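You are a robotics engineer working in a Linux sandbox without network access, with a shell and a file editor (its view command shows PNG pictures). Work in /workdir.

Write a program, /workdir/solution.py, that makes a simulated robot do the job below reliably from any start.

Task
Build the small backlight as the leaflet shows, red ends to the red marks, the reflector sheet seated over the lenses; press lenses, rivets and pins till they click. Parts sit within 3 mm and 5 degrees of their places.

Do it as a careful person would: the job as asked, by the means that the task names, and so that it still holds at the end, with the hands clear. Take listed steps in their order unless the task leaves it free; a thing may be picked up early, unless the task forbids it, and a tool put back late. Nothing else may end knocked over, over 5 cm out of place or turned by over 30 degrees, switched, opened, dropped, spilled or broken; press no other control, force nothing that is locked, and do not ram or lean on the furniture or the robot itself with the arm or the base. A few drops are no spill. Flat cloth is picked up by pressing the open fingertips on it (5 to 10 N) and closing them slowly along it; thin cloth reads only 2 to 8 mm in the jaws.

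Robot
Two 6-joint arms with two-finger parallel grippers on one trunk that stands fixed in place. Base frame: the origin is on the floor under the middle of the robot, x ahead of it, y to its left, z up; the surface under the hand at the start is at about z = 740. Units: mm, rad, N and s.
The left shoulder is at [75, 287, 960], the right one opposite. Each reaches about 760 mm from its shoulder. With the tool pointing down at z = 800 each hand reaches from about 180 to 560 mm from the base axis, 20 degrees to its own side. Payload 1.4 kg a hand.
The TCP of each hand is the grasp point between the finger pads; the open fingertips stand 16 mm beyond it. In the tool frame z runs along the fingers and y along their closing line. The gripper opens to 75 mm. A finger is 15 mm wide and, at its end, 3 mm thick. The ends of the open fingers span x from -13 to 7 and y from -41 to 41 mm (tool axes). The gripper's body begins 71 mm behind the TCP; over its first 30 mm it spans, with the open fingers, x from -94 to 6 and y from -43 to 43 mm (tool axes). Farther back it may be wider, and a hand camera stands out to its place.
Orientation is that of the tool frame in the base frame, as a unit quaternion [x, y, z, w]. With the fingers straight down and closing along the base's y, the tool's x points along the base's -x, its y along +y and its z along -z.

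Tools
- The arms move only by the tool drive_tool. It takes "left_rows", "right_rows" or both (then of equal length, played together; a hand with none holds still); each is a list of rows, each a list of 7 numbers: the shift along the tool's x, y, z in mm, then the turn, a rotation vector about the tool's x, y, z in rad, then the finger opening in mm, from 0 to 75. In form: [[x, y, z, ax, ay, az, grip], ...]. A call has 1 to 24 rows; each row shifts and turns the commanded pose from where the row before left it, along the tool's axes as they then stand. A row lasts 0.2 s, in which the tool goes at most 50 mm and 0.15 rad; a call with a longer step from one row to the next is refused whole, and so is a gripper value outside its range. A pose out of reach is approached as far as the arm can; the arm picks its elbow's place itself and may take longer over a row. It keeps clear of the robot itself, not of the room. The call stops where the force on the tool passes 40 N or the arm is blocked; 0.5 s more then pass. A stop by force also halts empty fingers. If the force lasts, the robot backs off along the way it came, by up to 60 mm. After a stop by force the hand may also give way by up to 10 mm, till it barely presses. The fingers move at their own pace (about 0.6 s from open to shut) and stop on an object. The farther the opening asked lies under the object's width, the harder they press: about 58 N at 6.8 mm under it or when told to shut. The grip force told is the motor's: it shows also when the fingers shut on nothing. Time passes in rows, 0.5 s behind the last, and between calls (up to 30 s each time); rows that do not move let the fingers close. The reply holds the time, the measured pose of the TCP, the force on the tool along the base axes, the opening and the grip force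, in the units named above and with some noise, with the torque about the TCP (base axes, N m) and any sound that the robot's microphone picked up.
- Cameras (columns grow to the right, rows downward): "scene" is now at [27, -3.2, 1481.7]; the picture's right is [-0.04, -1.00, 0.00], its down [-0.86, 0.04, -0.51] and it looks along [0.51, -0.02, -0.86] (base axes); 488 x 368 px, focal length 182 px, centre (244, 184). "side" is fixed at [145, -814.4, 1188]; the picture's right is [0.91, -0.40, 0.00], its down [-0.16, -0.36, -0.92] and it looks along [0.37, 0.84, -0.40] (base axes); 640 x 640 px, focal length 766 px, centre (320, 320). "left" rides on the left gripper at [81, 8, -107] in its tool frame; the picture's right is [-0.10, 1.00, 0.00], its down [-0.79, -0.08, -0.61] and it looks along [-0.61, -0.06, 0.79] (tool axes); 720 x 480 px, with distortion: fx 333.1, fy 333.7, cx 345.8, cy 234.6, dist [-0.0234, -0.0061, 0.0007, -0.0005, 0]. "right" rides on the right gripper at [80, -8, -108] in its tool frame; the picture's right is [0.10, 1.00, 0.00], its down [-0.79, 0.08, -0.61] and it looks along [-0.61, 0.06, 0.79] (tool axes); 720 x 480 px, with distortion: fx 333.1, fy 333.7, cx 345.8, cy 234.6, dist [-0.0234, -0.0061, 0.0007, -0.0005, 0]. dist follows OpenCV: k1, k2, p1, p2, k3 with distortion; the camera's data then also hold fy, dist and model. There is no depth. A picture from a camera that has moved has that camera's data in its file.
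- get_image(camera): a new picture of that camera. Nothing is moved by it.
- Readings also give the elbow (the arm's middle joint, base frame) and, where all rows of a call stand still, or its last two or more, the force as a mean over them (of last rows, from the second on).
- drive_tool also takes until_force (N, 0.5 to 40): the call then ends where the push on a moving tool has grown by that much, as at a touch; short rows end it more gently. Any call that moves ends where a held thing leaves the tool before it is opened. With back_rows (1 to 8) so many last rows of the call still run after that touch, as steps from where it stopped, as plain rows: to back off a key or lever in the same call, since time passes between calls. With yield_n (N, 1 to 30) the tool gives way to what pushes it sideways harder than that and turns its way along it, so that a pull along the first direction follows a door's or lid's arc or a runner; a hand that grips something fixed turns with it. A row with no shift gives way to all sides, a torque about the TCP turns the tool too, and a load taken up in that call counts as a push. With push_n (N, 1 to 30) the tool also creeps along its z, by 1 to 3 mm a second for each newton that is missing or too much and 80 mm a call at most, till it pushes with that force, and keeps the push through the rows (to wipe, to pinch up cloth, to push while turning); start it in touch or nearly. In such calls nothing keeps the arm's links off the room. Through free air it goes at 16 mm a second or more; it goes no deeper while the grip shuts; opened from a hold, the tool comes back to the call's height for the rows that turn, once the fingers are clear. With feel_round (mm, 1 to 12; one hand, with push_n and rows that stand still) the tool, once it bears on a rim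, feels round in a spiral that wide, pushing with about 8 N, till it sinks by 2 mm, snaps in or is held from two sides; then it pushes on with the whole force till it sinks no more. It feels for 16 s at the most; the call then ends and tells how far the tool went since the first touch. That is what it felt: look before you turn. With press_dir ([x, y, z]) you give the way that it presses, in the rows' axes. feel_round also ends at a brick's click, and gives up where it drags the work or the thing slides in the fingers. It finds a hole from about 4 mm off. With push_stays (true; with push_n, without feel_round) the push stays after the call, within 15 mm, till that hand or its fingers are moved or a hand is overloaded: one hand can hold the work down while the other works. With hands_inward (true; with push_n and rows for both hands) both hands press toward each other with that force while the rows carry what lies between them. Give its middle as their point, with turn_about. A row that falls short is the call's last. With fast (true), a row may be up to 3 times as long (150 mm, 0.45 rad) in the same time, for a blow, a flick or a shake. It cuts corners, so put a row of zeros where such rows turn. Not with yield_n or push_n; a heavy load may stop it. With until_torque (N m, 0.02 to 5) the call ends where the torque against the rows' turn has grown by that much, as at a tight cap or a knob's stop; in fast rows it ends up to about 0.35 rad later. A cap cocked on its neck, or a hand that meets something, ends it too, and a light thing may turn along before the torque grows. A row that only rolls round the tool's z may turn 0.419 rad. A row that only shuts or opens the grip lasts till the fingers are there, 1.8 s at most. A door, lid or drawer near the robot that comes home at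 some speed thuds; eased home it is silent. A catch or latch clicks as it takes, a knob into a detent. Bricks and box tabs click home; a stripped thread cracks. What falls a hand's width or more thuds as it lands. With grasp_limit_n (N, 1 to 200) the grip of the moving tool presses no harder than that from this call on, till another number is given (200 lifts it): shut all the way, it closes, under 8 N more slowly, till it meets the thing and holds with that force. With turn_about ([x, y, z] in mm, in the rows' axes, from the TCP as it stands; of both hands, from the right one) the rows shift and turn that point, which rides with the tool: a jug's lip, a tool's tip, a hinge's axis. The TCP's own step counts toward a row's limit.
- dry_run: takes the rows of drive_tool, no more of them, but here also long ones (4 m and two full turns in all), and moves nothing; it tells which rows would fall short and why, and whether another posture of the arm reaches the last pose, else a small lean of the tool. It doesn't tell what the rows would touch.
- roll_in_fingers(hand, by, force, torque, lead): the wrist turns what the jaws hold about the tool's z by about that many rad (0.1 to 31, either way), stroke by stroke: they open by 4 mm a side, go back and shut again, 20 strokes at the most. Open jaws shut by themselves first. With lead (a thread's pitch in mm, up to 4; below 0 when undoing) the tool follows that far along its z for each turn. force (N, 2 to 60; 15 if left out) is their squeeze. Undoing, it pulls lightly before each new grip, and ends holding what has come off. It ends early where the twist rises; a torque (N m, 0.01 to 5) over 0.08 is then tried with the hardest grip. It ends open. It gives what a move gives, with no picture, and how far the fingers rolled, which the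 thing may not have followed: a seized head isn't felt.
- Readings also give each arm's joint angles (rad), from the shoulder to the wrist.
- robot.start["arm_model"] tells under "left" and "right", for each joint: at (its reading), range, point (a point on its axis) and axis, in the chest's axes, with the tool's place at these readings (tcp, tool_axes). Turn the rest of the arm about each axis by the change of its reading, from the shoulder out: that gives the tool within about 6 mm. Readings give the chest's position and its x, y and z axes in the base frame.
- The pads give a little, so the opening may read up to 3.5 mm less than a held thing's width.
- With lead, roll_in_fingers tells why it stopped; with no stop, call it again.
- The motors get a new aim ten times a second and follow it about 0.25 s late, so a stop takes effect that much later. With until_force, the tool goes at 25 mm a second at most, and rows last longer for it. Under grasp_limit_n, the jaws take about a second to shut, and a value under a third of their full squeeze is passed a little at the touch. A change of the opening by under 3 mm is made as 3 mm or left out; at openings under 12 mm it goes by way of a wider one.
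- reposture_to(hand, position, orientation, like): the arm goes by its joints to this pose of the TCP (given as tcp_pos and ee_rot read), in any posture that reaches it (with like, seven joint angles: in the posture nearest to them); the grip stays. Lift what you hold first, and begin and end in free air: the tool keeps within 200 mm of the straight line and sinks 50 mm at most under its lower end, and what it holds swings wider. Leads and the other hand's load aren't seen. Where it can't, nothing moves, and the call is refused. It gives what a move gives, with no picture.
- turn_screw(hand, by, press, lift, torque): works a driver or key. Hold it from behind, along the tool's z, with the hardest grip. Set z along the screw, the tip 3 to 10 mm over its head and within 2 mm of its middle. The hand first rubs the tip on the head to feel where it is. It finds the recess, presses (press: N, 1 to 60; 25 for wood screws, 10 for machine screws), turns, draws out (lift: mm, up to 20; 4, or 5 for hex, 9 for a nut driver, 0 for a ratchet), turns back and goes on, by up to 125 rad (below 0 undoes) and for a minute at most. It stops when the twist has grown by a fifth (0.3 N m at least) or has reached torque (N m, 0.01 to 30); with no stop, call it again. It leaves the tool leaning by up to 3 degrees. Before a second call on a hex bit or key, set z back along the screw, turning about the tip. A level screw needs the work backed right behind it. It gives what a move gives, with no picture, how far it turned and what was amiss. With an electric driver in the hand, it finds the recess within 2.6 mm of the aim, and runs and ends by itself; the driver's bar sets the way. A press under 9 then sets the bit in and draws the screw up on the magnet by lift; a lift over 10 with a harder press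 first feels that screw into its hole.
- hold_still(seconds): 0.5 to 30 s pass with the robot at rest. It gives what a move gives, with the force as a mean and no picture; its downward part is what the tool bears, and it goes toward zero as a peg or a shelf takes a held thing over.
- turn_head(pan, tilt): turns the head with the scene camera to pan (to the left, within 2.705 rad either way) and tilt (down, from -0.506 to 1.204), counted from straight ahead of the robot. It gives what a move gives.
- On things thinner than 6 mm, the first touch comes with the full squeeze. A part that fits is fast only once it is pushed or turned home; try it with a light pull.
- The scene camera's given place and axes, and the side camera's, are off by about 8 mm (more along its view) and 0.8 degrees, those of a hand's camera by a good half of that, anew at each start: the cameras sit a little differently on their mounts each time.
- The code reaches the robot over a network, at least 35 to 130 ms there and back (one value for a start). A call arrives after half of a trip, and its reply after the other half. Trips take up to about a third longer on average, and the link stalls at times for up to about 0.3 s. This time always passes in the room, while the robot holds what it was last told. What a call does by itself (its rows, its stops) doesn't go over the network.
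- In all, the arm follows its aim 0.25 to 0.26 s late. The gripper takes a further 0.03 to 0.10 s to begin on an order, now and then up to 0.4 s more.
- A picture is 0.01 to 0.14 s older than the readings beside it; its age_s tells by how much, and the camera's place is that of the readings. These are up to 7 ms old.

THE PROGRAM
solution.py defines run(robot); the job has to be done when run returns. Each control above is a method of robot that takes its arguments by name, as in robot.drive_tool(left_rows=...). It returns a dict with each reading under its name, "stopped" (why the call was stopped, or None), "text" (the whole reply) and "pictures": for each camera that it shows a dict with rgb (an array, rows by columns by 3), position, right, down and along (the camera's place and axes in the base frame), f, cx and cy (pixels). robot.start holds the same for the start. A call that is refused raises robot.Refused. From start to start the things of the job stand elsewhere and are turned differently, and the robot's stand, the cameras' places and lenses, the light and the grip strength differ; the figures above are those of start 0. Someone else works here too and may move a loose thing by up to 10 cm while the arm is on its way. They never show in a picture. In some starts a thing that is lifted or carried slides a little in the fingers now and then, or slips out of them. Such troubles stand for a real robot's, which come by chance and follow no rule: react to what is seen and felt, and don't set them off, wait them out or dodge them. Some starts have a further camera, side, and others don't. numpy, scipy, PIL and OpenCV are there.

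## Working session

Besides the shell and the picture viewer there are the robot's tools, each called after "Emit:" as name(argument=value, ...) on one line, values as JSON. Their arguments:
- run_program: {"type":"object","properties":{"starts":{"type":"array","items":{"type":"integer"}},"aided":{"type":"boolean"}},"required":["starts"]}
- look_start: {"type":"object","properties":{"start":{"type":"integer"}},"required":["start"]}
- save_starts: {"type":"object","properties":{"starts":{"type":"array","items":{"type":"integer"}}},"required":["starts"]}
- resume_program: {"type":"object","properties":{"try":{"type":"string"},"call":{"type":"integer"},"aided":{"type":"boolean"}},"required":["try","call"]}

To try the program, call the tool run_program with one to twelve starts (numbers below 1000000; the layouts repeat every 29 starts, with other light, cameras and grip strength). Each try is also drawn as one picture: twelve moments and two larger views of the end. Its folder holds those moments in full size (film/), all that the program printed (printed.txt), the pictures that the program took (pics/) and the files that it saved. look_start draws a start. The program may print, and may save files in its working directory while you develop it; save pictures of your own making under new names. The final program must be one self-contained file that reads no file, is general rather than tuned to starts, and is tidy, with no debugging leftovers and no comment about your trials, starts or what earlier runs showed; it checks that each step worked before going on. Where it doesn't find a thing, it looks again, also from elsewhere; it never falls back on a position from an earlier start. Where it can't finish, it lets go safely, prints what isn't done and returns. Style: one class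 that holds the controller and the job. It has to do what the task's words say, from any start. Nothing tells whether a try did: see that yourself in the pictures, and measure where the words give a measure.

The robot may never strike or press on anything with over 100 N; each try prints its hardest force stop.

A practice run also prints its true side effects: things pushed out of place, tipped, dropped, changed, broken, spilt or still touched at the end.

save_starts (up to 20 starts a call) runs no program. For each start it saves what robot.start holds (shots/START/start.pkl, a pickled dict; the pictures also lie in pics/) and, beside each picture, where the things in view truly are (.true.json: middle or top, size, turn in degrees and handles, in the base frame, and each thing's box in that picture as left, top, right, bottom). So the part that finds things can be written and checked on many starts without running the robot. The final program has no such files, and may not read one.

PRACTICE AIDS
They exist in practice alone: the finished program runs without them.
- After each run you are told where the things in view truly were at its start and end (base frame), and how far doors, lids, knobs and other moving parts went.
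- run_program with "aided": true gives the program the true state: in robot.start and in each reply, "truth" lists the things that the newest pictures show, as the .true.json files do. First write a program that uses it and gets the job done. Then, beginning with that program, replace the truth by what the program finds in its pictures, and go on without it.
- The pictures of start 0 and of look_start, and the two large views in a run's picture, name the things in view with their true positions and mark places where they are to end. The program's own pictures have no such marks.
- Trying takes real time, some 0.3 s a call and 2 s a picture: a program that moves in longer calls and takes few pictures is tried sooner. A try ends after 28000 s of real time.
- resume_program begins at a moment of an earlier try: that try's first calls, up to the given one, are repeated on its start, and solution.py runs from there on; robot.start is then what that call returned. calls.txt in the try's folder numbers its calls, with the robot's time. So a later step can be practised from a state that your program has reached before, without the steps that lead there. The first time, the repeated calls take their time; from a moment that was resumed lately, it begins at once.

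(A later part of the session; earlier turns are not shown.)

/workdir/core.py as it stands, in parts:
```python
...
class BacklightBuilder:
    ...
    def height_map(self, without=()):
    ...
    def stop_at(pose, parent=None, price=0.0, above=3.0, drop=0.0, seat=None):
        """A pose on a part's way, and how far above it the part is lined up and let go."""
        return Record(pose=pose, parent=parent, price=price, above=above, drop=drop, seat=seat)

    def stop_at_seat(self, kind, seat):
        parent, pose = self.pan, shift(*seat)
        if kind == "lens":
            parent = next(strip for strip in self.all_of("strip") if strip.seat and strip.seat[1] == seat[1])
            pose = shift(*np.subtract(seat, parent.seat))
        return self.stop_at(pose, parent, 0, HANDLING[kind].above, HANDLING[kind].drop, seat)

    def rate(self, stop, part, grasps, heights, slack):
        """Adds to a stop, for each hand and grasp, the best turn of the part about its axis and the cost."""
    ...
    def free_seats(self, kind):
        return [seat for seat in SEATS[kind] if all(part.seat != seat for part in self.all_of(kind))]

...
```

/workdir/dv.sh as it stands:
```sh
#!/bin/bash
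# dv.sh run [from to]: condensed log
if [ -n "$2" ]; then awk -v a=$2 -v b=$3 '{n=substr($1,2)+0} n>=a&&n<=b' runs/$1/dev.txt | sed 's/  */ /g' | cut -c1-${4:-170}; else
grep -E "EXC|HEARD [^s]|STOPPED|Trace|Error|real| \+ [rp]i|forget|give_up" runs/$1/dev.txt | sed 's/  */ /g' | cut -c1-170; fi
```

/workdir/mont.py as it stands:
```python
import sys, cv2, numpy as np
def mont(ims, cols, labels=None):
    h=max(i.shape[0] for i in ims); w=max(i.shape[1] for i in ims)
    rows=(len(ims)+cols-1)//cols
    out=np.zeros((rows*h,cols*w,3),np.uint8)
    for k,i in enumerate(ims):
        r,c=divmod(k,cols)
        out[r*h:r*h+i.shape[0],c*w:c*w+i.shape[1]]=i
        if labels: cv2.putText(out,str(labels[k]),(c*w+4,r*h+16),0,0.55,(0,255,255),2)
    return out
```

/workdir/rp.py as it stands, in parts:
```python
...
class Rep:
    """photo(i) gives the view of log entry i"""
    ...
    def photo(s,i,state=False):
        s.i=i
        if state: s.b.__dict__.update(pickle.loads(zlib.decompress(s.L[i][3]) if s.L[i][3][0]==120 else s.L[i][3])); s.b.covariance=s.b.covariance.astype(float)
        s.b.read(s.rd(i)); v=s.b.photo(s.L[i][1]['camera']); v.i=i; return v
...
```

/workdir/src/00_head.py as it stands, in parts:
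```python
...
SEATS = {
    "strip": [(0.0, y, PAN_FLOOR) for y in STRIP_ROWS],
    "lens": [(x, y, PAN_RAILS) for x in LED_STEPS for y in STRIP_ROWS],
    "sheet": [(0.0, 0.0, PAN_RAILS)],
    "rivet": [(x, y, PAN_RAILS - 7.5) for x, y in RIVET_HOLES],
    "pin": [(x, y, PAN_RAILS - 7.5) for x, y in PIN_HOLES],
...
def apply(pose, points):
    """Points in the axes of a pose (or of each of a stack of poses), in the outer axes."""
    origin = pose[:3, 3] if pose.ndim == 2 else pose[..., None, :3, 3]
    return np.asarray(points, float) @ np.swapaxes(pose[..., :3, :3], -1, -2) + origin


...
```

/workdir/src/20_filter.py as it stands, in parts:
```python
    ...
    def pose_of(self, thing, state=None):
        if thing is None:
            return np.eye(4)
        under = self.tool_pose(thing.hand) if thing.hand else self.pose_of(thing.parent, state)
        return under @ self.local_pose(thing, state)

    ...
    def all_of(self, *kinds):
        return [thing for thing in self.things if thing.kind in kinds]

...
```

```bash
cd /workdir && cat src/40_motion* src/45_plan*
```

```text
    # ---------------------------------------------------------------- motion

    def drive(self, hand, poses, still=2, pace=48, **options):
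        """Sends the commanded pose along `poses`, by at most `pace` mm a row."""
        arm = self.arms[hand]
        path = [arm.command]
        for pose in poses:
            start, step = path[-1], inverse(path[-1]) @ pose
            count = int(max(length(step[:3, 3]) / pace, length(turn_of(step)) / 0.147)) + 1
            path += [start @ part_of(step, k / count) for k in range(1, count + 1)]
        path += [path[-1]] * still
        for first in range(0, len(path) - 1, 24):
            part = path[first:first + 25]
            steps = [inverse(a) @ b for a, b in zip(part, part[1:])]
            rows = [[float(v) for v in (*step[:3, 3], *turn_of(step), arm.grip)] for step in steps]
            self.read(self.robot.drive_tool(**{hand + "_rows": rows}, **options))
            arm.command = part[-1]
            sounds = str(self.reading.get("heard"))
            if "snap" in sounds or "pop" in sounds:
                self.clicked = sounds.rfind("snap") > sounds.rfind("pop")
            if self.reading["stopped"]:
                arm.command, arm.lag = self.forward(hand, arm.joints), np.eye(4)
                raise Setback(self.reading["stopped"])

    def note_landing(self, hand):
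        """The arm lands a little off its command. Most of that recurs in the next move, a little of it for good."""
        arm = self.arms[hand]
        miss = inverse(arm.command) @ self.forward(hand, arm.joints)
        arm.command, arm.lag = arm.command @ part_of(miss, 0.05), part_of(miss, 0.65)

    def set_grip(self, hand, opening, force=None):
        self.arms[hand].grip = float(opening)
        self.drive(hand, [], still=1, **({"grasp_limit_n": force} if force else {}))

    def sweep(self, hand, start, end):
        """Postures from one to another, a row apart; a large load is carried at half the speed."""
        held = self.arms[hand].held
        probe = [self.forward(hand, q) for q in np.linspace(start, end, 7)]
        rows = max(max(length(b[:3, 3] - a[:3, 3]) / 45, length(turn_of(inverse(a) @ b)) / 0.14)
                   for a, b in zip(probe, probe[1:]))
        return list(np.linspace(start, end, int(rows * (12 if held and held.kind in MARKS else 6)) + 2)[1:])

    def evade(self, hand, joints, heights):
        """This posture, or the nearest higher or more folded one in which hand and load clear these heights."""
        arm = self.arms[hand]
        balls, pose = self.hand_balls(hand, arm.grip), self.tool_pose(hand, joints)
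        if arm.held:
            load = apply(self.local_pose(arm.held), self.body(arm.held.kind))
            balls = np.vstack([balls, np.pad(load, ((0, 0), (0, 1)))])
        if self.clearance(heights, pose, balls) > 0:
            return joints
        about = shift(*pose[:3, 3]) @ turn(z=joints[0])
        poses = about @ [shift(-back, 0, up) @ turn(y=-lean * DEG) for up, back, lean in EVASIONS] @ inverse(about) @ pose
        postures = self.joints_for(hand, poses)
        costs = EVASIONS @ [1, 1.5, 4] - 50 * np.minimum(self.clearance(heights, poses, balls), 0) + 0 * postures[:, 0]
        return joints if np.isnan(costs).all() else postures[np.nanargmin(costs)]

    def travel(self, hand, joints):
        """Goes to a posture, over the low things and round the tall ones."""
        heights = self.height_map() + 8
        start, end = self.arms[hand].joints, self.evade(hand, joints, ndimage.maximum_filter(heights, 9))
        heights = np.maximum(ndimage.maximum_filter(heights, 31), TABLE + CRUISE)
        way = [self.evade(hand, q, heights) for q in [start] + self.sweep(hand, start, end)[:-1]]
        self.drive(hand, [self.forward(hand, q) for q in way + [end] if q is not start])
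        self.note_landing(hand)

    def posture_for(self, hand, pose):
        joints = self.joints_for(hand, pose)
        if np.isnan(joints).any():
            raise Setback(f"out of the {hand} arm's reach")
        return joints

    def move(self, hand, pose, still=2, push=0):
        """Commands the tool straight to a pose nearby, and the joints so far beyond it as to press down with `push`."""
        joints = self.posture_for(hand, pose)
        levers = slopes(lambda q: apply(self.tool_pose(hand, q), FINGERTIPS), joints)[1][2]
        command = self.forward(hand, joints - push * levers / JOINT_STIFFNESS) @ inverse(self.arms[hand].lag)
        self.drive(hand, [command], still, 14)

    def go(self, hand, pose, tolerance=(0.5, 0.5, 0.5), tries=1):
        """Moves through free air, and again as long as the fingertips land too far from their place."""
        for attempt in range(tries):
            miss = apply(self.tool_pose(hand), FINGERTIPS) - apply(pose, FINGERTIPS)
            if length(miss / tolerance) < 0.85 + 0.15 * attempt:
                break
            self.move(hand, pose)
            self.note_landing(hand)

    def lifted(self, hand, tool, most, least=0):
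        """A tool pose raised as far as the arm allows; open fingers keep to their plane, to clear what is between them."""
        closing = tool[:3, 1] * (self.arms[hand].grip > 20)
        way = (UP - closing * closing[2]) / max(1 - closing[2] ** 2, 0.5)
        poses = np.array([shift(*height * way) for height in np.linspace(most, least, 8)]) @ tool
        return poses[np.argmin(np.isnan(self.joints_for(hand, poses)[:, 0]))]

    def rise(self, hand, by):
        self.go(hand, self.lifted(hand, self.tool_pose(hand), by))

    def hover(self, hand, tool, above):
        """Travels to above a tool pose, high enough for the camera to look down on the spot."""
        camera = (tool @ self.arms[hand].mount)[2, 3] - apply(tool, FINGERTIPS)[2]
        self.make_room_for(hand)
        self.travel(hand, self.posture_for(hand, self.lifted(hand, tool, max(above, 95 - camera), above)))

    def take_posture(self, hand, outward, reach, height, lean):
        """Goes to a pose that is given from the shoulder, with angles in degrees."""
        heading = outward * DEG * np.sign(SHOULDER[hand][1])
        place = SHOULDER[hand][:2] + reach * np.array([np.cos(heading), np.sin(heading)])
        joints = self.backward(hand, shift(*place, height) @ pointing_down(heading, lean * DEG))
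        if np.abs(joints - self.arms[hand].joints).max() > 0.1:
            self.travel(hand, joints)

    def make_room_for(self, hand):
        for other in HANDS:
            if other != hand:
                self.take_posture(other, *PARKED)

    def aim_at(self, point, distance, hands=HANDS, twist=0, lean=0):
        """Brings a hand's camera to where it sees a point past fingers and rims; tells which hand."""
        walls = ndimage.maximum_filter(self.height_map(without=self.all_of(*PROFILES)), 7)
        heights, offers = np.maximum(ndimage.maximum_filter(walls, 9) + 15, TABLE + CRUISE), []
        foot = np.r_[point[:2], self.on_map(walls, point) + 6]
        ways = np.array(list(itertools.product(range(-105, 106, 15), range(-20, 51, 5), (16, 26), (0, 40, 80))))
        for hand in hands:
            arm = self.arms[hand]
            heading = np.arctan2(*(point - SHOULDER[hand])[1::-1])
            tools = np.array([shift(*point) @ pointing_down(heading + a * DEG, b * DEG)
                              @ shift(*-apply(arm.mount @ turn(x=above * DEG), (distance + farther) * UP))
                              for a, b, above, farther in ways])
            sights = (tools @ arm.mount)[:, None, :3, 3] - foot
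            rays = foot + sights / length(sights)[..., None] * np.arange(2, 90, 3)[:, None]
            hidden = np.maximum(self.on_map(walls, rays) - rays[..., 2], 0).max(1)
            costs = (self.efforts(hand, tools, arm.grip, heights) + 2 * hidden
                     + length((ways - [twist, lean, 16, 0]) / [20, 20, 10, 30]) ** 2)
            offers.append((costs.min(), hand, tools[costs.argmin()]))
        cost, hand, tool = min(offers)
        if np.isinf(cost):
            if distance > 400:
                raise Setback("no hand can look there")
            return self.aim_at(point, distance + 100, hands, twist, lean)
        self.make_room_for(hand)
        self.travel(hand, self.joints_for(hand, tool))
        return hand

    # -------------------------------------------------------------- planning

    def body(self, kind):
        """Points on the surface of a thing, in its own axes."""
        if kind in PROFILES:
            return np.array([(r * np.cos(a), r * np.sin(a), z) for r, z in PROFILES[kind] for a in np.arange(8) * 45 * DEG])
        grid = np.array(list(itertools.product(np.linspace(-1, 1, 13), np.linspace(-1, 1, 7)))) * HALF_SIZE[kind]
        top = self.relief(kind, *grid.T)
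        return np.vstack([np.c_[grid, top], np.c_[grid, top - top.min()]])

    @staticmethod
    def relief(kind, x, y):
        """The height of a large thing's top, in its own axes."""
        wall = np.maximum(np.abs(x) - 141, np.abs(y) - 66) * 0.82
        if kind == "board":
            bars = (np.abs(np.abs(x) - 85) < 7) & (y > 11)
            posts = np.any([np.hypot(x - a, y - b) < 8 for a, b, _ in LENS_POSTS], 0)
            holes = np.any([np.hypot(x - a, y - b) < 4 for a, b in MARKS[kind][:, :2]], 0)
            return BOARD_TOP + 10 * bars + 9 * posts - holes
        return {"pan": np.clip(PAN_FLOOR + wall, PAN_FLOOR + 3 * (np.abs(np.abs(y) - 32) > 20), PAN_RIM),
                "sheet": np.clip(wall, 0, 27), "strip": np.full(x.shape, 3.0)}[kind]

    def height_map(self, without=()):
        heights = self.fixtures.copy()
        for thing in self.things:
            if thing.hand or any(thing is other for other in without):
                continue
            pose = self.pose_of(thing)
            reach = int((30 if thing.kind in PROFILES else 220) / MAP_CELL)
            middle = np.clip((pose[:2, 3] - MAP_CORNER) // MAP_CELL, reach, np.array(MAP_SHAPE) - reach).astype(int)
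            window = tuple(slice(m - reach, m + reach) for m in middle)
            cells = MAP_CELLS[window]
            if thing.kind in PROFILES:
                slant = length(pose[:2, 2])
                axis = apply(pose, PROFILES[thing.kind][:, 1:] * UP)
                top = np.max([(length(cells - point[:2]) < radius + 2.5 + 3 * slant) * (point[2] + radius * slant)
                              for point, radius in zip(axis, PROFILES[thing.kind][:, 0])], 0)
            else:
                local = (cells - pose[:2, 3]) @ pose[:2, :2]
                top = (np.all(np.abs(local) < np.add(HALF_SIZE[thing.kind], 2), -1)
                       * (pose[2, 3] + self.relief(thing.kind, local[..., 0], local[..., 1])))
            heights[window] = np.maximum(heights[window], top)
        return heights

    @staticmethod
    def on_map(grid, points):
        cells = np.clip((points[..., :2] - MAP_CORNER) / MAP_CELL, 0, np.array(MAP_SHAPE) - 1).astype(int)
        return grid[cells[..., 0], cells[..., 1]]

    def hand_balls(self, hand, opening):
        finger = FINGER_BALLS + [0, opening / 2, 0, 0]
        camera = np.c_[apply(self.arms[hand].mount, CAMERA_BALLS[:, :3]), CAMERA_BALLS[:, 3]]
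        return np.vstack([finger, finger * [1, -1, 1, 1], HAND_BALLS, camera])

    def clearance(self, heights, poses, balls):
        points = apply(poses, balls[:, :3])
        return (points[..., 2] - balls[:, 3] - self.on_map(heights, points)).min(-1)

    @staticmethod
    def side_grasp(lean, low, ahead=None):
        """The tool round a part that stands on its origin, the fingers' lowest corner at height `low`."""
        corner = np.array([5.0 if lean >= 0 else -6.1, 0, 16])
        if ahead is None:
            ahead = -corner[0] * max(1 - abs(lean) / (45 if lean >= 0 else 30), -0.3)
        return shift(ahead, 0, low) @ pointing_down(0, lean * DEG) @ shift(*-corner)

    @staticmethod
    def centred_grasp(height, lean, roll=0):
        """The tool with the pads' ends well round the point at this height on a part's axis."""
        return shift(z=height) @ turn(x=roll * DEG) @ pointing_down(0, lean * DEG) @ shift(-0.5, 0, -12.3)

    def grasps(self, part):
        """Ways to hold a part: the tool in the part's axes, a price, and whether the part can be fitted so."""
        low = HANDLING[part.kind].low
        if part.kind == "strip":
            ways = [(shift(x) @ turn(z=heading) @ self.side_grasp(lean, low), (lean / 40) ** 2 + abs(x) / 50, True)
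                    for x in (-60, -15, 15, 60) for heading in (0, np.pi) for lean in range(-25, 51, 5)]
        elif part.kind == "sheet":
            walls = [shift(x, -99, 27) @ turn(z=np.pi / 2) for x in (-80, -40, 0, 40, 80)] + [shift(-174, 0, 27)]
            ways = [(wall @ pointing_down(0, 50.6 * DEG) @ turn(z=side * np.pi / 2) @ shift(z=SHEET_BITE)
                     @ turn(y=swing * DEG) @ shift(z=-16), (swing / 30) ** 2 + length(wall[:2, 3]) / 40, True)
                    for wall in walls for side in (-1, 1) for swing in range(-30, 46, 15)]
        else:
            ways = [(self.side_grasp(lean, low), ((lean - 8) / 30) ** 2, True) for lean in range(-28, 57, 4)]
        if part.kind in ("rivet", "pin") and self.is_upright(part):
            ways += [(self.centred_grasp(MIDDLE[part.kind], lean, roll), 2 + (roll / 15) ** 2, False)
                     for lean in range(50, 63, 2) for roll in (-35, -30, -25, -15, 15, 25, 30, 35)]
        elif part.kind in ("rivet", "pin"):
            ways += [(self.side_grasp(lean, 10, ahead=-2.5 * np.sign(lean) * (lean < 0)), 3, True)
                     for lean in (-42, -40, -38, -36, 54, 56, 58, 60)]
            ways += [(self.centred_grasp(MIDDLE[part.kind], side + lean), 2, False)
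                     for side in (90, 180, 270) for lean in range(-52, 53, 13)]
            askew = ((13.5, 14, 5), (13.5, 27, 7), (13.5, 45, 16), (9, 90, 14))[:4 if part.kind == "rivet" else 2]
            ways += [(self.centred_grasp(height, side + lean, sign * roll), price, False) for height, roll, price in askew
                     for side in (90, 270) for lean in (40, 44, 48, 52) for sign in (-1, 1)]
        if part.hand:
            ways.append((inverse(self.local_pose(part)), 0, not part.badly_held))
        poses, prices, final = map(np.array, zip(*ways))
        variety = np.random.default_rng(self.failures + part.index[0]).uniform(0, min(2 * self.failures, 9), len(prices))
        return Record(poses=poses, prices=prices + variety, final=final)

    def is_upright(self, part):
        return self.pose_of(part)[2, 2] > 0.9

    @staticmethod
    def symmetries(kind):
        count = {"strip": 1, "sheet": 2}.get(kind, 36)
        return np.array([turn(z=2 * np.pi * k / count) for k in range(count)])

    def efforts(self, hand, tools, opening, heights, slack=0):
        """How awkward each of these tool poses is; infinite if out of reach or in collision."""
        joints = self.joints_for(hand, tools)
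        able = ~np.isnan(joints[..., 0] + self.joints_for(hand, shift(z=40) @ tools)[..., 0])
        joints = joints[able]
        balls = self.hand_balls(hand, opening)
        room = self.clearance(heights, tools[able], balls[balls[:, 3] >= 2])
        tight = np.minimum(joints - JOINT_LOW - [0, 0, 0.06, 0, 0, 0], JOINT_HIGH - joints)
        effort = (np.sum(np.exp(-tight / [0.1, 0.1, 0.2, 0.1, 0.1, 0.1]), 1) * 6 + 4 * np.exp(-np.abs(room) / 4)
                  + 0.3 * joints[:, 5] ** 2)
        clear = ((self.clearance(heights, tools[able], balls) > -3 * slack) & (room > -slack)
                 & (tight.min(1) > 0.03 * (1 - slack)))
        efforts = np.full(able.shape, np.inf)
        efforts[able] = np.where(clear, effort, np.inf)
        return efforts

    @staticmethod
    def stop_at(pose, parent=None, price=0.0, above=3.0, drop=0.0, seat=None):
        """A pose on a part's way, and how far above it the part is lined up and let go."""
        return Record(pose=pose, parent=parent, price=price, above=above, drop=drop, seat=seat)

    def stop_at_seat(self, kind, seat):
        parent, pose = self.pan, shift(*seat)
        if kind == "lens":
            parent = next(strip for strip in self.all_of("strip") if strip.seat and strip.seat[1] == seat[1])
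            pose = shift(*np.subtract(seat, parent.seat))
        return self.stop_at(pose, parent, 0, HANDLING[kind].above, HANDLING[kind].drop, seat)

    def rate(self, stop, part, grasps, heights, slack):
        """Adds to a stop, for each hand and grasp, the best turn of the part about its axis and the cost."""
        turns, way = self.symmetries(part.kind), HANDLING[part.kind]
        stop.place = self.pose_of(stop.parent) @ stop.pose
        lift = stop.drop if part.hand or part.kind != "strip" else 0
        tools = shift(z=lift) @ stop.place @ turns[:, None] @ grasps.poses
        efforts = np.array([self.efforts(hand, tools, way.loose if stop.seat else way.around, heights, slack)
                            for hand in HANDS])
        stop.turns, stop.costs = turns[efforts.argmin(1)], efforts.min(1) + (grasps.prices + stop.price) / 2
        if stop.seat:
            stop.costs[:, ~grasps.final] = np.inf
        return stop

    def plan(self, part, seat, relays=True, slack=0):
        """The next carry that brings a part to a seat, if need be by way of resting places."""
        heights, grasps = self.height_map(without=[part]), self.grasps(part)
        stops = [self.stop_at(self.pose_of(part)), self.stop_at_seat(part.kind, seat)]
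        here, *stops = (self.rate(stop, part, grasps, heights, slack) for stop in stops)
        if part.hand:
            here.costs[:], here.turns[:] = np.inf, np.eye(4)
            here.costs[HANDS.index(part.hand), -1] = 0
        if relays and (here.costs + stops[0].costs).min() > RELAY_COST + 3:
            stops += [self.rate(stop, part, grasps, heights, slack) for stop in self.resting_places(part, heights)]
        costs = np.array([stop.costs + length((stop.place - stops[0].place)[:2, 3]) / 400 for stop in stops])
        onward = np.where(np.arange(len(stops)) == 0, 0, 1000.0 if part.hand else np.inf)[:, None, None]
        for _ in range(3):
            relayed = (costs + (costs + onward).min(0)).min((1, 2), keepdims=True) + RELAY_COST
            onward = np.minimum(onward, relayed)
        total = here.costs + costs + onward
        stop, hand, grasp = np.unravel_index(total.argmin(), total.shape)
        return Record(part=part, cost=total.min(), hand=HANDS[hand], stop=stops[stop],
                      grasp=here.turns[hand, grasp] @ grasps.poses[grasp],
                      end=stops[stop].pose @ stops[stop].turns[hand, grasp] @ inverse(here.turns[hand, grasp]))

    def next_carry(self, part, seat):
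        """Plans with full clearances, and where that leaves no way, with tighter ones."""
        for slack in (0, 0.5, 1)[2 * bool(part.hand):]:
            carry = self.plan(part, seat, slack=slack)
            if np.isfinite(carry.cost):
                return carry
        raise Setback(f"no hand can bring a {part.kind} to its place")

    def footprint(self, thing, margin=0):
        pose = self.pose_of(thing)
        return np.all(np.abs((MAP_CELLS - pose[:2, 3]) @ pose[:2, :2]) < np.add(HALF_SIZE[thing.kind], margin), -1)

    @staticmethod
    def spread_out(usable, apart):
        """Usable points of the map within easy reach, at least so far apart."""
        points, chosen = MAP_CELLS[usable & (MAP_REACH > 220) & (MAP_REACH < 600)], []
        while len(points):
            chosen.append(points[length(points - [330, 0]).argmin()])
            points = points[length(points - chosen[-1]) > apart]
        return chosen

    def resting_places(self, part, heights):
        """The stops at which a part can be put down for a while."""
        if part.kind in MARKS:
            poses = []
            for heading in np.arange(0, 180, 30) * DEG:
                offsets = np.moveaxis(np.mgrid[-110:111, -110:111], 0, -1) * MAP_CELL @ turn(z=heading)[:2, :2]
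                shape = np.all(np.abs(offsets) < np.add(HALF_SIZE[part.kind], 12), -1).astype(np.float32)
                blocked = cv2.filter2D((~self.table | (heights > TABLE)).astype(np.float32), -1, shape)
                poses += [shift(*point, TABLE) @ turn(z=heading + flip) for point in self.spread_out(blocked < 0.5, 80)[:5]
                          for flip in (0, np.pi)[:3 - len(self.symmetries(part.kind))]]
            return [self.stop_at(pose, above=6, drop=2.5) for pose in poses]
        (board,), (sheet,) = self.all_of("board"), self.all_of("sheet")
        ground = ndimage.minimum_filter(self.table, 31) & ~self.footprint(self.pan) & ~self.footprint(sheet)
        level = ndimage.maximum_filter(heights, 27) - ndimage.minimum_filter(heights, 11) < 0.5
        stops = [self.stop_at(shift(*point, self.on_map(heights, point)), price=3 if self.is_upright(part) else 8)
                 for point in self.spread_out(ground & level, 70)[:25]]
        if part.kind == "lens":
            snug = [self.stop_at(shift(x, 0, PAN_RAILS), self.pan) for x in LED_STEPS]
        else:
            snug = [self.stop_at(shift(*hole), board, above=12, drop=1.5) for hole in BOARD_HOLES]
        stops += [stop for stop in snug if self.is_vacant(apply(self.pose_of(stop.parent), stop.pose[:3, 3]), part)]
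        if self.is_upright(part):
            return stops
        roomy = ground & (ndimage.maximum_filter(heights, 41) < TABLE + 0.5)
        tilt = 110 if self.pose_of(part)[2, 2] < -0.9 else 90
        return stops + [self.stop_at(shift(*point, TABLE) @ self.lying(part.kind, heading, tilt), price=3)
                        for point in self.spread_out(roomy, 130)[:5] for heading in range(0, 360, 45)]
```

```bash
cd /workdir && cat tmp/t_full.py rp.py; ls runs/020_start98; ./dv.sh 020_start98 476 500 200
```

```text
_run=run
def run(robot):
    global MOST_FAILURES
    MOST_FAILURES=4
    r=Spy(robot); trace(r,NAMES)
    f=BacklightBuilder.fit_one
    def fit_one(b,kind):
        try: f(b,kind)
        except Setback as e:
            if 'to be found' in str(e): raise KeyboardInterrupt
            raise
    BacklightBuilder.fit_one=fit_one
    try: _run(r)
    except KeyboardInterrupt: print('dev stop')
    except Exception: r.say(traceback.format_exc()); print(traceback.format_exc())
    r.save()
"""offline replay helpers"""
import zlib, pickle, numpy as np, cv2, importlib, subprocess, sys, glob
subprocess.run('cat /workdir/src/*.py > /workdir/core.py',shell=True)
from core import *
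from mont import mont
exec(open('/workdir/devlib.py').read())
np.set_printoptions(precision=2,suppress=True,linewidth=200)
def save(name,im): cv2.imwrite('/workdir/tmp/'+name+'.png',np.clip(im,0,255).astype('u1')[...,::-1] if im.ndim==3 else np.clip(im,0,255).astype('u1'))
def dec(o):
    o=dict(o); o['pictures']={c:{**p,'rgb':cv2.imdecode(p['rgb'],1) if p['rgb'].ndim<3 else p['rgb']} for c,p in o.get('pictures',{}).items()}; return o
class Rep:
    """photo(i) gives the view of log entry i"""
    def __init__(s,run):
        s.L=load_log(glob.glob(f'/workdir/runs/{run}')[0].split('/')[-1]); s.start=s.L[0][2]; s.b=BacklightBuilder(s)
        s.pics=[i for i,e in enumerate(s.L) if e[0]=='get_image' and e[1]['camera'] in HANDS]
    def get_image(s,camera): return dec(s.L[s.i][2])
    def rd(s,i):
        while 'left_tcp_pos' not in s.L[i][2]: i-=1
        return s.L[i][2]
    def photo(s,i,state=False):
        s.i=i
        if state: s.b.__dict__.update(pickle.loads(zlib.decompress(s.L[i][3]) if s.L[i][3][0]==120 else s.L[i][3])); s.b.covariance=s.b.covariance.astype(float)
        s.b.read(s.rd(i)); v=s.b.photo(s.L[i][1]['camera']); v.i=i; return v
def truth_of(R):
    T={}
    for e in R.L:
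        for t in e[2].get('truth') or []:
            k=(*t['centre'],t['yaw'])
            if k not in T.setdefault(t['name'].split()[-1],[]): T[t['name'].split()[-1]].append(k)
    return T
def tru(R,i,k):
    return [(t["centre"],t["yaw"],t["tilt"],t["foot_top_z"]) for t in R.L[i][2].get("truth",[]) if k in t["name"]]
def seed(R,spread=15):
    b=R.b; T=truth_of(R); o=Record()
    x,y,z,a=T['pan'][0]; o.pan=b.add_thing('pan',shift(x,y,TABLE)@turn(z=a*DEG),spread*ON_THE_LEVEL)
    x,y,z,a=T['sheet'][0]; o.sheet=b.add_thing('sheet',shift(x,y,TABLE)@turn(z=a*DEG),spread*ON_THE_LEVEL)
    x,y,z,a=max(T['strip'],key=lambda t:t[1]); o.board=b.add_thing('board',shift(x,y,TABLE)@turn(z=a*DEG)@shift(y=-82),spread*ON_THE_LEVEL)
    o.strips=[b.add_thing('strip',shift(*p),ON_THE_LEVEL,o.board) for p in STRIP_RESTS]
    return o,T
def commands(R):
    b=R.b; c={}; out=[]; b.read(R.start)
    for h in HANDS: c[h]=b.forward(h,b.arms[h].joints)
    q0={h:b.arms[h].joints for h in HANDS}
    for i,e in enumerate(R.L):
        if e[0]!='drive_tool': continue
        b.read(e[2])
        for h in HANDS:
            if h+'_rows' not in e[1]: continue
            c0=b.backward(h,c[h])
            for r in e[1][h+'_rows']: c[h]=c[h]@shift(*r[:3])@turn(*r[3:6])
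            q=b.arms[h].joints; out.append(Record(i=i,h=h,q=q,q0=q0[h],c=b.backward(h,c[h]),c0=c0,n=len(e[1][h+'_rows']),rd=e[2])); q0[h]=q
            if e[2]['stopped']: c[h]=b.forward(h,q)
    return out
def spy_absorb(b):
    rec=[]
    def absorb(view,thing,points,pixels,*a):
        l=BacklightBuilder.absorb(b,view,thing,points,pixels,*a); rec.append((thing,np.array(points),np.array(pixels),l)); return l
    b.absorb=absorb; return rec
def overlay(b,v,rec):
    im=v.rgb.astype('u1').copy()
    for t in b.things:
        if t.kind in MARKS:
            P=b.pose_of(t)
            for p in b.project(v,apply(P,MARKS[t.kind][:,:3])): cv2.circle(im,tuple((p*16).astype(int)),16,(255,0,0),-1,cv2.LINE_AA,4)
    for t,pts,px,l in rec:
        for p,e in zip(px,l): cv2.circle(im,tuple(p.round().astype(int)),9,(0,255,255)); cv2.putText(im,f'{e:.1f}',tuple(p.astype(int)+9),0,.4,(0,255,255))
    return im
calls.txt
dev.txt
film
film.png
log.pkl
pics
printed.txt
solution.py
[476 692s] mv [529.6 297.7 751. ] miss [-0.2 0.9 1.8] F [-2.2 0.3 14.1] w 12.4
[477 693s] mv [529.6 297.7 751. ] miss [0.4 0.8 3.3] F [-7. -0.4 3. ] w 12.4
[477 693s] let_go left [70. 59. 3.5] pan#9[465.4 231.1 740. ]y6t0
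[478 694s] grip (23,) 23.2 [530.5 298.6 754.8]
[479 696s] mv [530.6 298.3 789.8] miss [ 0.8 -0.6 -0.8] F [ 0.36 0.17 -1.31] w 23.2
[479 696s] fit_one rivet
[479 696s] EXC RuntimeError('no hand can bring a rivet to its place')
[479 696s] withdraw
[480 701s] mv [531.4 297.5 824.1] miss [-0.5 0.4 -0.9] F [-0.48 0.02 -1.11] w 23.2
[480 701s] take_stock
[482 705s] inspect pan#9[465.4 231.1 740. ]y6t0
[484 709s] look left ('pan', True) sheet#10:10/0.12/d1.7 pin#23:62/0.21/d1.4 pin#29:61/0.27/d0.3 pan#9:7/0.73/d0.2
[484 709s] fit_one rivet
[484 709s] EXC RuntimeError('no hand can bring a rivet to its place')
[484 709s] withdraw
[484 709s] take_stock
[486 717s] inspect pan#9[465.6 231.5 740. ]y6t0
[488 721s] look left ('pan', True) sheet#10:10/0.12/d0.6 pin#29:64/0.28/d0.4 pan#9:7/0.72/d0.2
[488 721s] fit_one rivet
[488 721s] EXC RuntimeError('no hand can bring a rivet to its place')
[488 721s] withdraw
[488 721s] take_stock
[490 729s] inspect pan#9[465.6 231.4 740. ]y6t0
[492 733s] look left ('pan', True) sheet#10:11/0.16/d1.1 pin#29:60/0.18/d0.3 pan#9:7/0.72/d0.2
[492 733s] fit_one rivet
[492 733s] EXC RuntimeError('no hand can bring a rivet to its place')
[492 733s] withdraw
[492 733s] take_stock
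[494 741s] inspect pan#9[465.6 231.4 740. ]y6t0
[496 746s] look left ('pan', True) sheet#10:10/0.12/d0.2 pin#29:62/0.24/d0.3 pan#9:7/0.72/d0.2
[496 746s] fit_one rivet
[496 746s] EXC RuntimeError('no hand can bring a rivet to its place')
[496 746s] give_up
[497 754s] real 1195 cpu 115
```

```bash
cd /workdir && cat runs/020_start98/printed.txt; grep -n "left the tool" runs/020_start98/calls.txt runs/020_start98/dev.txt | head; cat > tmp/a1.py <<'E'
from rp import *
R=Rep('020_start98'); b=R.b
v=R.photo(R.pics[-1],True)
for t in b.things:
    print(t.kind, b.pose_of(t)[:3,3], t.seat, b.pose_of(t)[2,2].round(2))
for seat in b.free_seats('rivet')+b.free_seats('pin'):
    print(seat, apply(b.pose_of(b.pan),seat))
    for p in b.all_of('rivet' if seat in SEATS['rivet'] else 'pin'):
        if p.seat: continue
        heights, grasps = b.height_map(without=[p]), b.grasps(p)
        for slack in (0,1):
            here=b.rate(b.stop_at(b.pose_of(p)),p,grasps,heights,slack)
            there=b.rate(b.stop_at_seat(p.kind,seat),p,grasps,heights,slack)
            print('  ',b.pose_of(p)[:3,3],slack,here.costs.min(1),there.costs.min(1))
E
PYTHONPATH=. python3 tmp/a1.py
```

```text
Setback: stopped in row 2 (left hand): the held thing left the tool; the commanded pose is now the measured one
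Setback: no hand can bring a rivet to its place
Setback: no hand can bring a rivet to its place
Setback: no hand can bring a rivet to its place
Setback: no hand can bring a rivet to its place
Setback: no hand can bring a rivet to its place
Stopped because no hand can bring a rivet to its place. Not fitted: 2 x rivet, 4 x pin
runs/020_start98/dev.txt:354:[290 431s]    STOPPED stopped in row 2 (left hand): the held thing left the tool; the commanded pose is now the measured one
runs/020_start98/dev.txt:355:[291 431s]    EXC RuntimeError('stopped in row 2 (left hand): the held thing left the tool; the commanded pose is now the measured one')Traceback (most recent call last):
  File "/workdir/tmp/a1.py", line 1, in <module>
    from rp import *
  File "/workdir/rp.py", line 2, in <module>
    import zlib, pickle, numpy as np, cv2, importlib, subprocess, sys, glob
ModuleNotFoundError: No module named 'cv2'
```

View /workdir/runs/020_start98/film.png

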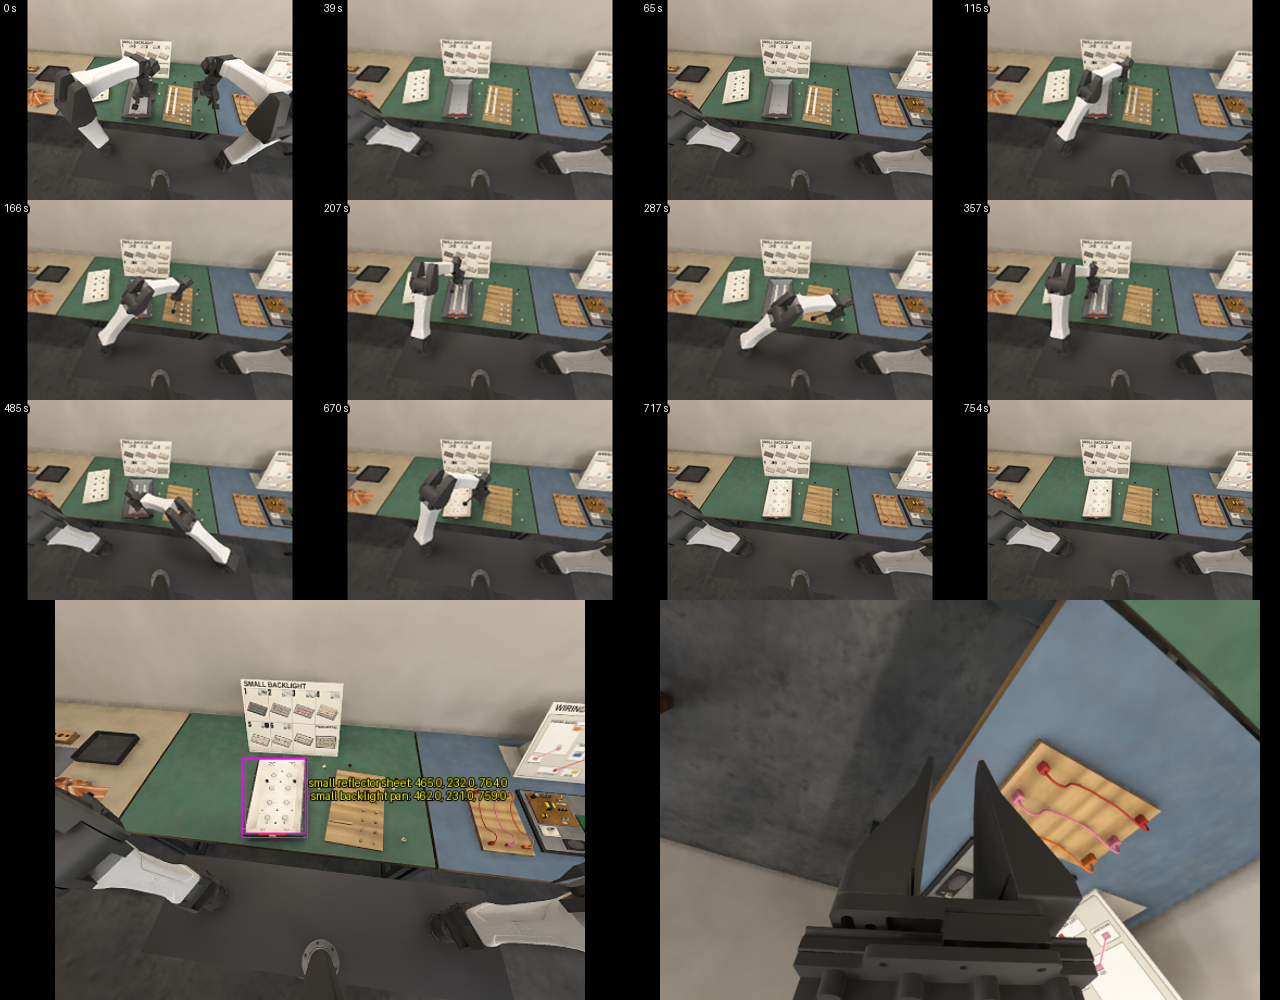

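```bash
cd /workdir && PYTHONPATH=$PYTHONPATH:. python3 tmp/a1.py; ./dv.sh 020_start98 280 306 200
```

```text
pan [465.6 231.4 740. ] None 1.0
sheet [466.66 232.07 751.  ] (0.0, 0.0, 11.0) 1.0
board [454.96 -90.88 740.  ] None 1.0
strip [470.06 197.93 748.  ] (0.0, -34.0, 8.0) 1.0
strip [462.48 265.77 748.  ] (0.0, 34.0, 8.0) 1.0
lens [572.37 209.78 751.  ] (103.0, -34.0, 11.0) 1.0
lens [504.83 201.95 751.  ] (35.0, -34.0, 11.0) 1.0
lens [564.83 277.33 751.  ] (103.0, 34.0, 11.0) 1.0
lens [435.29 193.9  751.  ] (-35.0, -34.0, 11.0) 1.0
lens [497.26 269.7  751.  ] (35.0, 34.0, 11.0) 1.0
lens [360.13 254.21 751.  ] (-103.0, 34.0, 11.0) 1.0
lens [427.7  261.84 751.  ] (-35.0, 34.0, 11.0) 1.0
lens [367.74 186.07 751.  ] (-103.0, -34.0, 11.0) 1.0
rivet [528.55 297.87 743.5 ] (70.0, 59.0, 3.5) 1.0
pin [ 555.44 -239.13  740.  ] None 1.0
rivet [ 611.   -257.37  758.  ] None -1.0
rivet [667.16 -53.15 758.  ] None -1.0
rivet [541.77 180.61 743.5 ] (70.0, -59.0, 3.5) 1.0
pin [ 330.28 -261.85  740.  ] None 1.0
pin [637.23  62.73 740.  ] None 1.0
pin [521.73  73.96 740.  ] None 1.0
(-70.0, -59.0, 3.5) [402.65 164.92 743.5 ]
   [ 611.   -257.37  758.  ] 0 [inf inf] [0.86 2.61]
   [ 611.   -257.37  758.  ] 1 [ inf 1.88] [0.55 2.61]
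   [667.16 -53.15 758.  ] 0 [inf inf] [0.53 2.  ]
   [667.16 -53.15 758.  ] 1 [inf inf] [0.38 2.  ]
(-70.0, 59.0, 3.5) [389.43 282.18 743.5 ]
   [ 611.   -257.37  758.  ] 0 [inf inf] [0.6 8.9]
   [ 611.   -257.37  758.  ] 1 [ inf 1.88] [0.51 4.56]
   [667.16 -53.15 758.  ] 0 [inf inf] [0.52 5.62]
   [667.16 -53.15 758.  ] 1 [inf inf] [0.41 4.84]
(-125.0, 0.0, 3.5) [341.39 217.39 743.5 ]
   [ 555.44 -239.13  740.  ] 0 [ inf 0.45] [0.46 1.26]
   [ 555.44 -239.13  740.  ] 1 [ inf 0.45] [0.46 1.26]
   [ 330.28 -261.85  740.  ] 0 [1.44 0.5 ] [0.47 0.88]
   [ 330.28 -261.85  740.  ] 1 [1.44 0.5 ] [0.47 0.88]
   [637.23  62.73 740.  ] 0 [1.28 4.07] [0.18 1.17]
   [637.23  62.73 740.  ] 1 [1.28 4.07] [0.18 1.17]
   [521.73  73.96 740.  ] 0 [1.16 1.36] [0.89 1.41]
   [521.73  73.96 740.  ] 1 [1.16 1.36] [0.89 1.41]
(-69.0, 0.0, 3.5) [397.03 223.66 743.5 ]
   [ 555.44 -239.13  740.  ] 0 [ inf 0.45] [0.49 1.53]
   [ 555.44 -239.13  740.  ] 1 [ inf 0.45] [0.49 1.53]
   [ 330.28 -261.85  740.  ] 0 [1.44 0.5 ] [0.32 1.38]
   [ 330.28 -261.85  740.  ] 1 [1.44 0.5 ] [0.32 1.38]
   [637.23  62.73 740.  ] 0 [1.28 4.07] [0.1  1.22]
   [637.23  62.73 740.  ] 1 [1.28 4.07] [0.1  1.22]
   [521.73  73.96 740.  ] 0 [1.16 1.36] [0.83 1.77]
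   [521.73  73.96 740.  ] 1 [1.16 1.36] [0.83 1.77]
(69.0, 0.0, 3.5) [534.16 239.13 743.5 ]
   [ 555.44 -239.13  740.  ] 0 [ inf 0.45] [0.44  inf]
   [ 555.44 -239.13  740.  ] 1 [ inf 0.45] [0.44  inf]
   [ 330.28 -261.85  740.  ] 0 [1.44 0.5 ] [0.29  inf]
   [ 330.28 -261.85  740.  ] 1 [1.44 0.5 ] [0.29  inf]
   [637.23  62.73 740.  ] 0 [1.28 4.07] [0.26  inf]
   [637.23  62.73 740.  ] 1 [1.28 4.07] [0.26  inf]
   [521.73  73.96 740.  ] 0 [1.16 1.36] [1.14  inf]
   [521.73  73.96 740.  ] 1 [1.16 1.36] [1.14  inf]
(125.0, 0.0, 3.5) [589.81 245.41 743.5 ]
   [ 555.44 -239.13  740.  ] 0 [ inf 0.45] [0.61  inf]
   [ 555.44 -239.13  740.  ] 1 [ inf 0.45] [0.61  inf]
   [ 330.28 -261.85  740.  ] 0 [1.44 0.5 ] [0.63  inf]
   [ 330.28 -261.85  740.  ] 1 [1.44 0.5 ] [0.63  inf]
   [637.23  62.73 740.  ] 0 [1.28 4.07] [0.77  inf]
   [637.23  62.73 740.  ] 1 [1.28 4.07] [0.77  inf]
   [521.73  73.96 740.  ] 0 [1.16 1.36] [1.16  inf]
   [521.73  73.96 740.  ] 1 [1.16 1.36] [1.16  inf]
[280 417s] mv [ 435.5 -116.5 763.3] miss [ 0.1 0.3 -1.4] F [ 0.3 -0.63 -0.76] w 32.0
[281 418s] mv [ 435.5 -116.5 763.3] miss [ 1.1 -1.3 1.1] F [-2.53 2.86 -0.25] w 32.0
[282 420s] mv [ 435.5 -116.5 763.3] miss [-0.2 0.4 -1. ] F [-0.23 -0.2 -0.69] w 32.0
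[283 421s] grip (0, 50) 17.6 [ 435.3 -115.8 762.2]
[284 422s] mv [ 435.3 -115.8 802.2] miss [ 0.5 0.4 -0.3] F [ 0.61 -0.95 -1.19] w 17.6
[284 422s] deliver left lens#20[ 434.5 -114. 800.7]y-3t0 cost6.3 lean28 -> [-35. 0. 11.]
[286 426s] look left ('pan', True) pan#9:7/0.22/d0.8
[286 426s] load w 17.6 [0. 0. 0. 0. 0. 0.]
[287 427s] mv [431.5 226.6 757.2] miss [-0.3 0. 0.4] F [-0.69 0.13 1.55] w 17.6
[288 428s] mv [431.5 226.6 752.7] miss [-0.2 -0.1 1.2] F [-2.99 0.56 2.61] w 17.6
[289 429s] mv [431.5 226.6 750.7] miss [ 0.8 -0. 2.4] F [-5.7 0.2 11.5] w 17.6
[289 429s] let_go left [-35. 0. 11.] pan#9[464.5 230.9 740. ]y6t0
[290 430s] grip (27,) 27.2 [432.4 226.7 751.6]
[290 431s] STOPPED stopped in row 2 (left hand): the held thing left the tool; the commanded pose is now the measured one
[291 431s] EXC RuntimeError('stopped in row 2 (left hand): the held thing left the tool; the commanded pose is now the measured one')
[291 431s] withdraw
[292 432s] mv [433. 226.5 806.8] miss [ 0.8 0.6 -2.1] F [-0.24 -0.09 -1.5 ] w 26.8
[292 432s] take_stock
[294 436s] fit_one lens
[294 436s] pick left lens#20[429.7 227.1 751. ]y26t0 cost0.6 lean16 -> (-35.0, 34.0, 11.0)
[296 441s] look left ('lens', True) pan#9:9/0.14/d0.6 strip#12:3/0.15/d0.1 strip#13:3/0.05/d0.1 rivet#24:43/0.31/d0.2 pin#29:61/0.25/d0.0 lens#20:64/0.18/d2.2
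[297 444s] mv [433.3 225.7 757.1] miss [-0.5 0.5 -0.4] F [-0.98 0.06 1.17] w 32.0
[298 444s] look left ('lens', True) pan#9:7/0.20/d0.3 strip#13:3/0.16/d0.1 rivet#24:35/0.34/d0.3 lens#20:78/0.21/d0.1
[299 445s] mv [433.3 225.8 754.6] miss [ 1.1 -0.2 -0.1] F [-2.49 0.61 1.23] w 32.0
[300 446s] mv [433.3 225.8 754.6] miss [-0.7 -0. -1.1] F [ 2.62 -0.38 -1.06] w 32.0
[301 448s] mv [433.3 225.8 754.6] miss [-0.1 0.1 -0.9] F [-0.37 0.23 -0.82] w 32.0
[302 449s] grip (0, 50) 17.6 [433.1 225.3 754.3]
[303 450s] mv [433.1 225.3 794.3] miss [ 0.4 -0. 0. ] F [-0.01 0.47 -1.45] w 17.6
[303 450s] deliver left lens#20[432. 225.6 791. ]y26t0 cost0.5 lean16 -> (-35.0, 34.0, 11.0)
[305 452s] look left ('pan', True) rivet#25:50/0.32/d0.1 pin#28:68/0.23/d0.1 pin#29:60/0.32/d0.1 pan#9:10/0.19/d0.2
[305 452s] load w 17.6 [0. 0. 0. 0. 0. 0.]
[306 454s] mv [428.2 261.1 761.3] miss [ 0. 0.8 -0.2] F [ 0.76 -0.37 0.89] w 17.6
```

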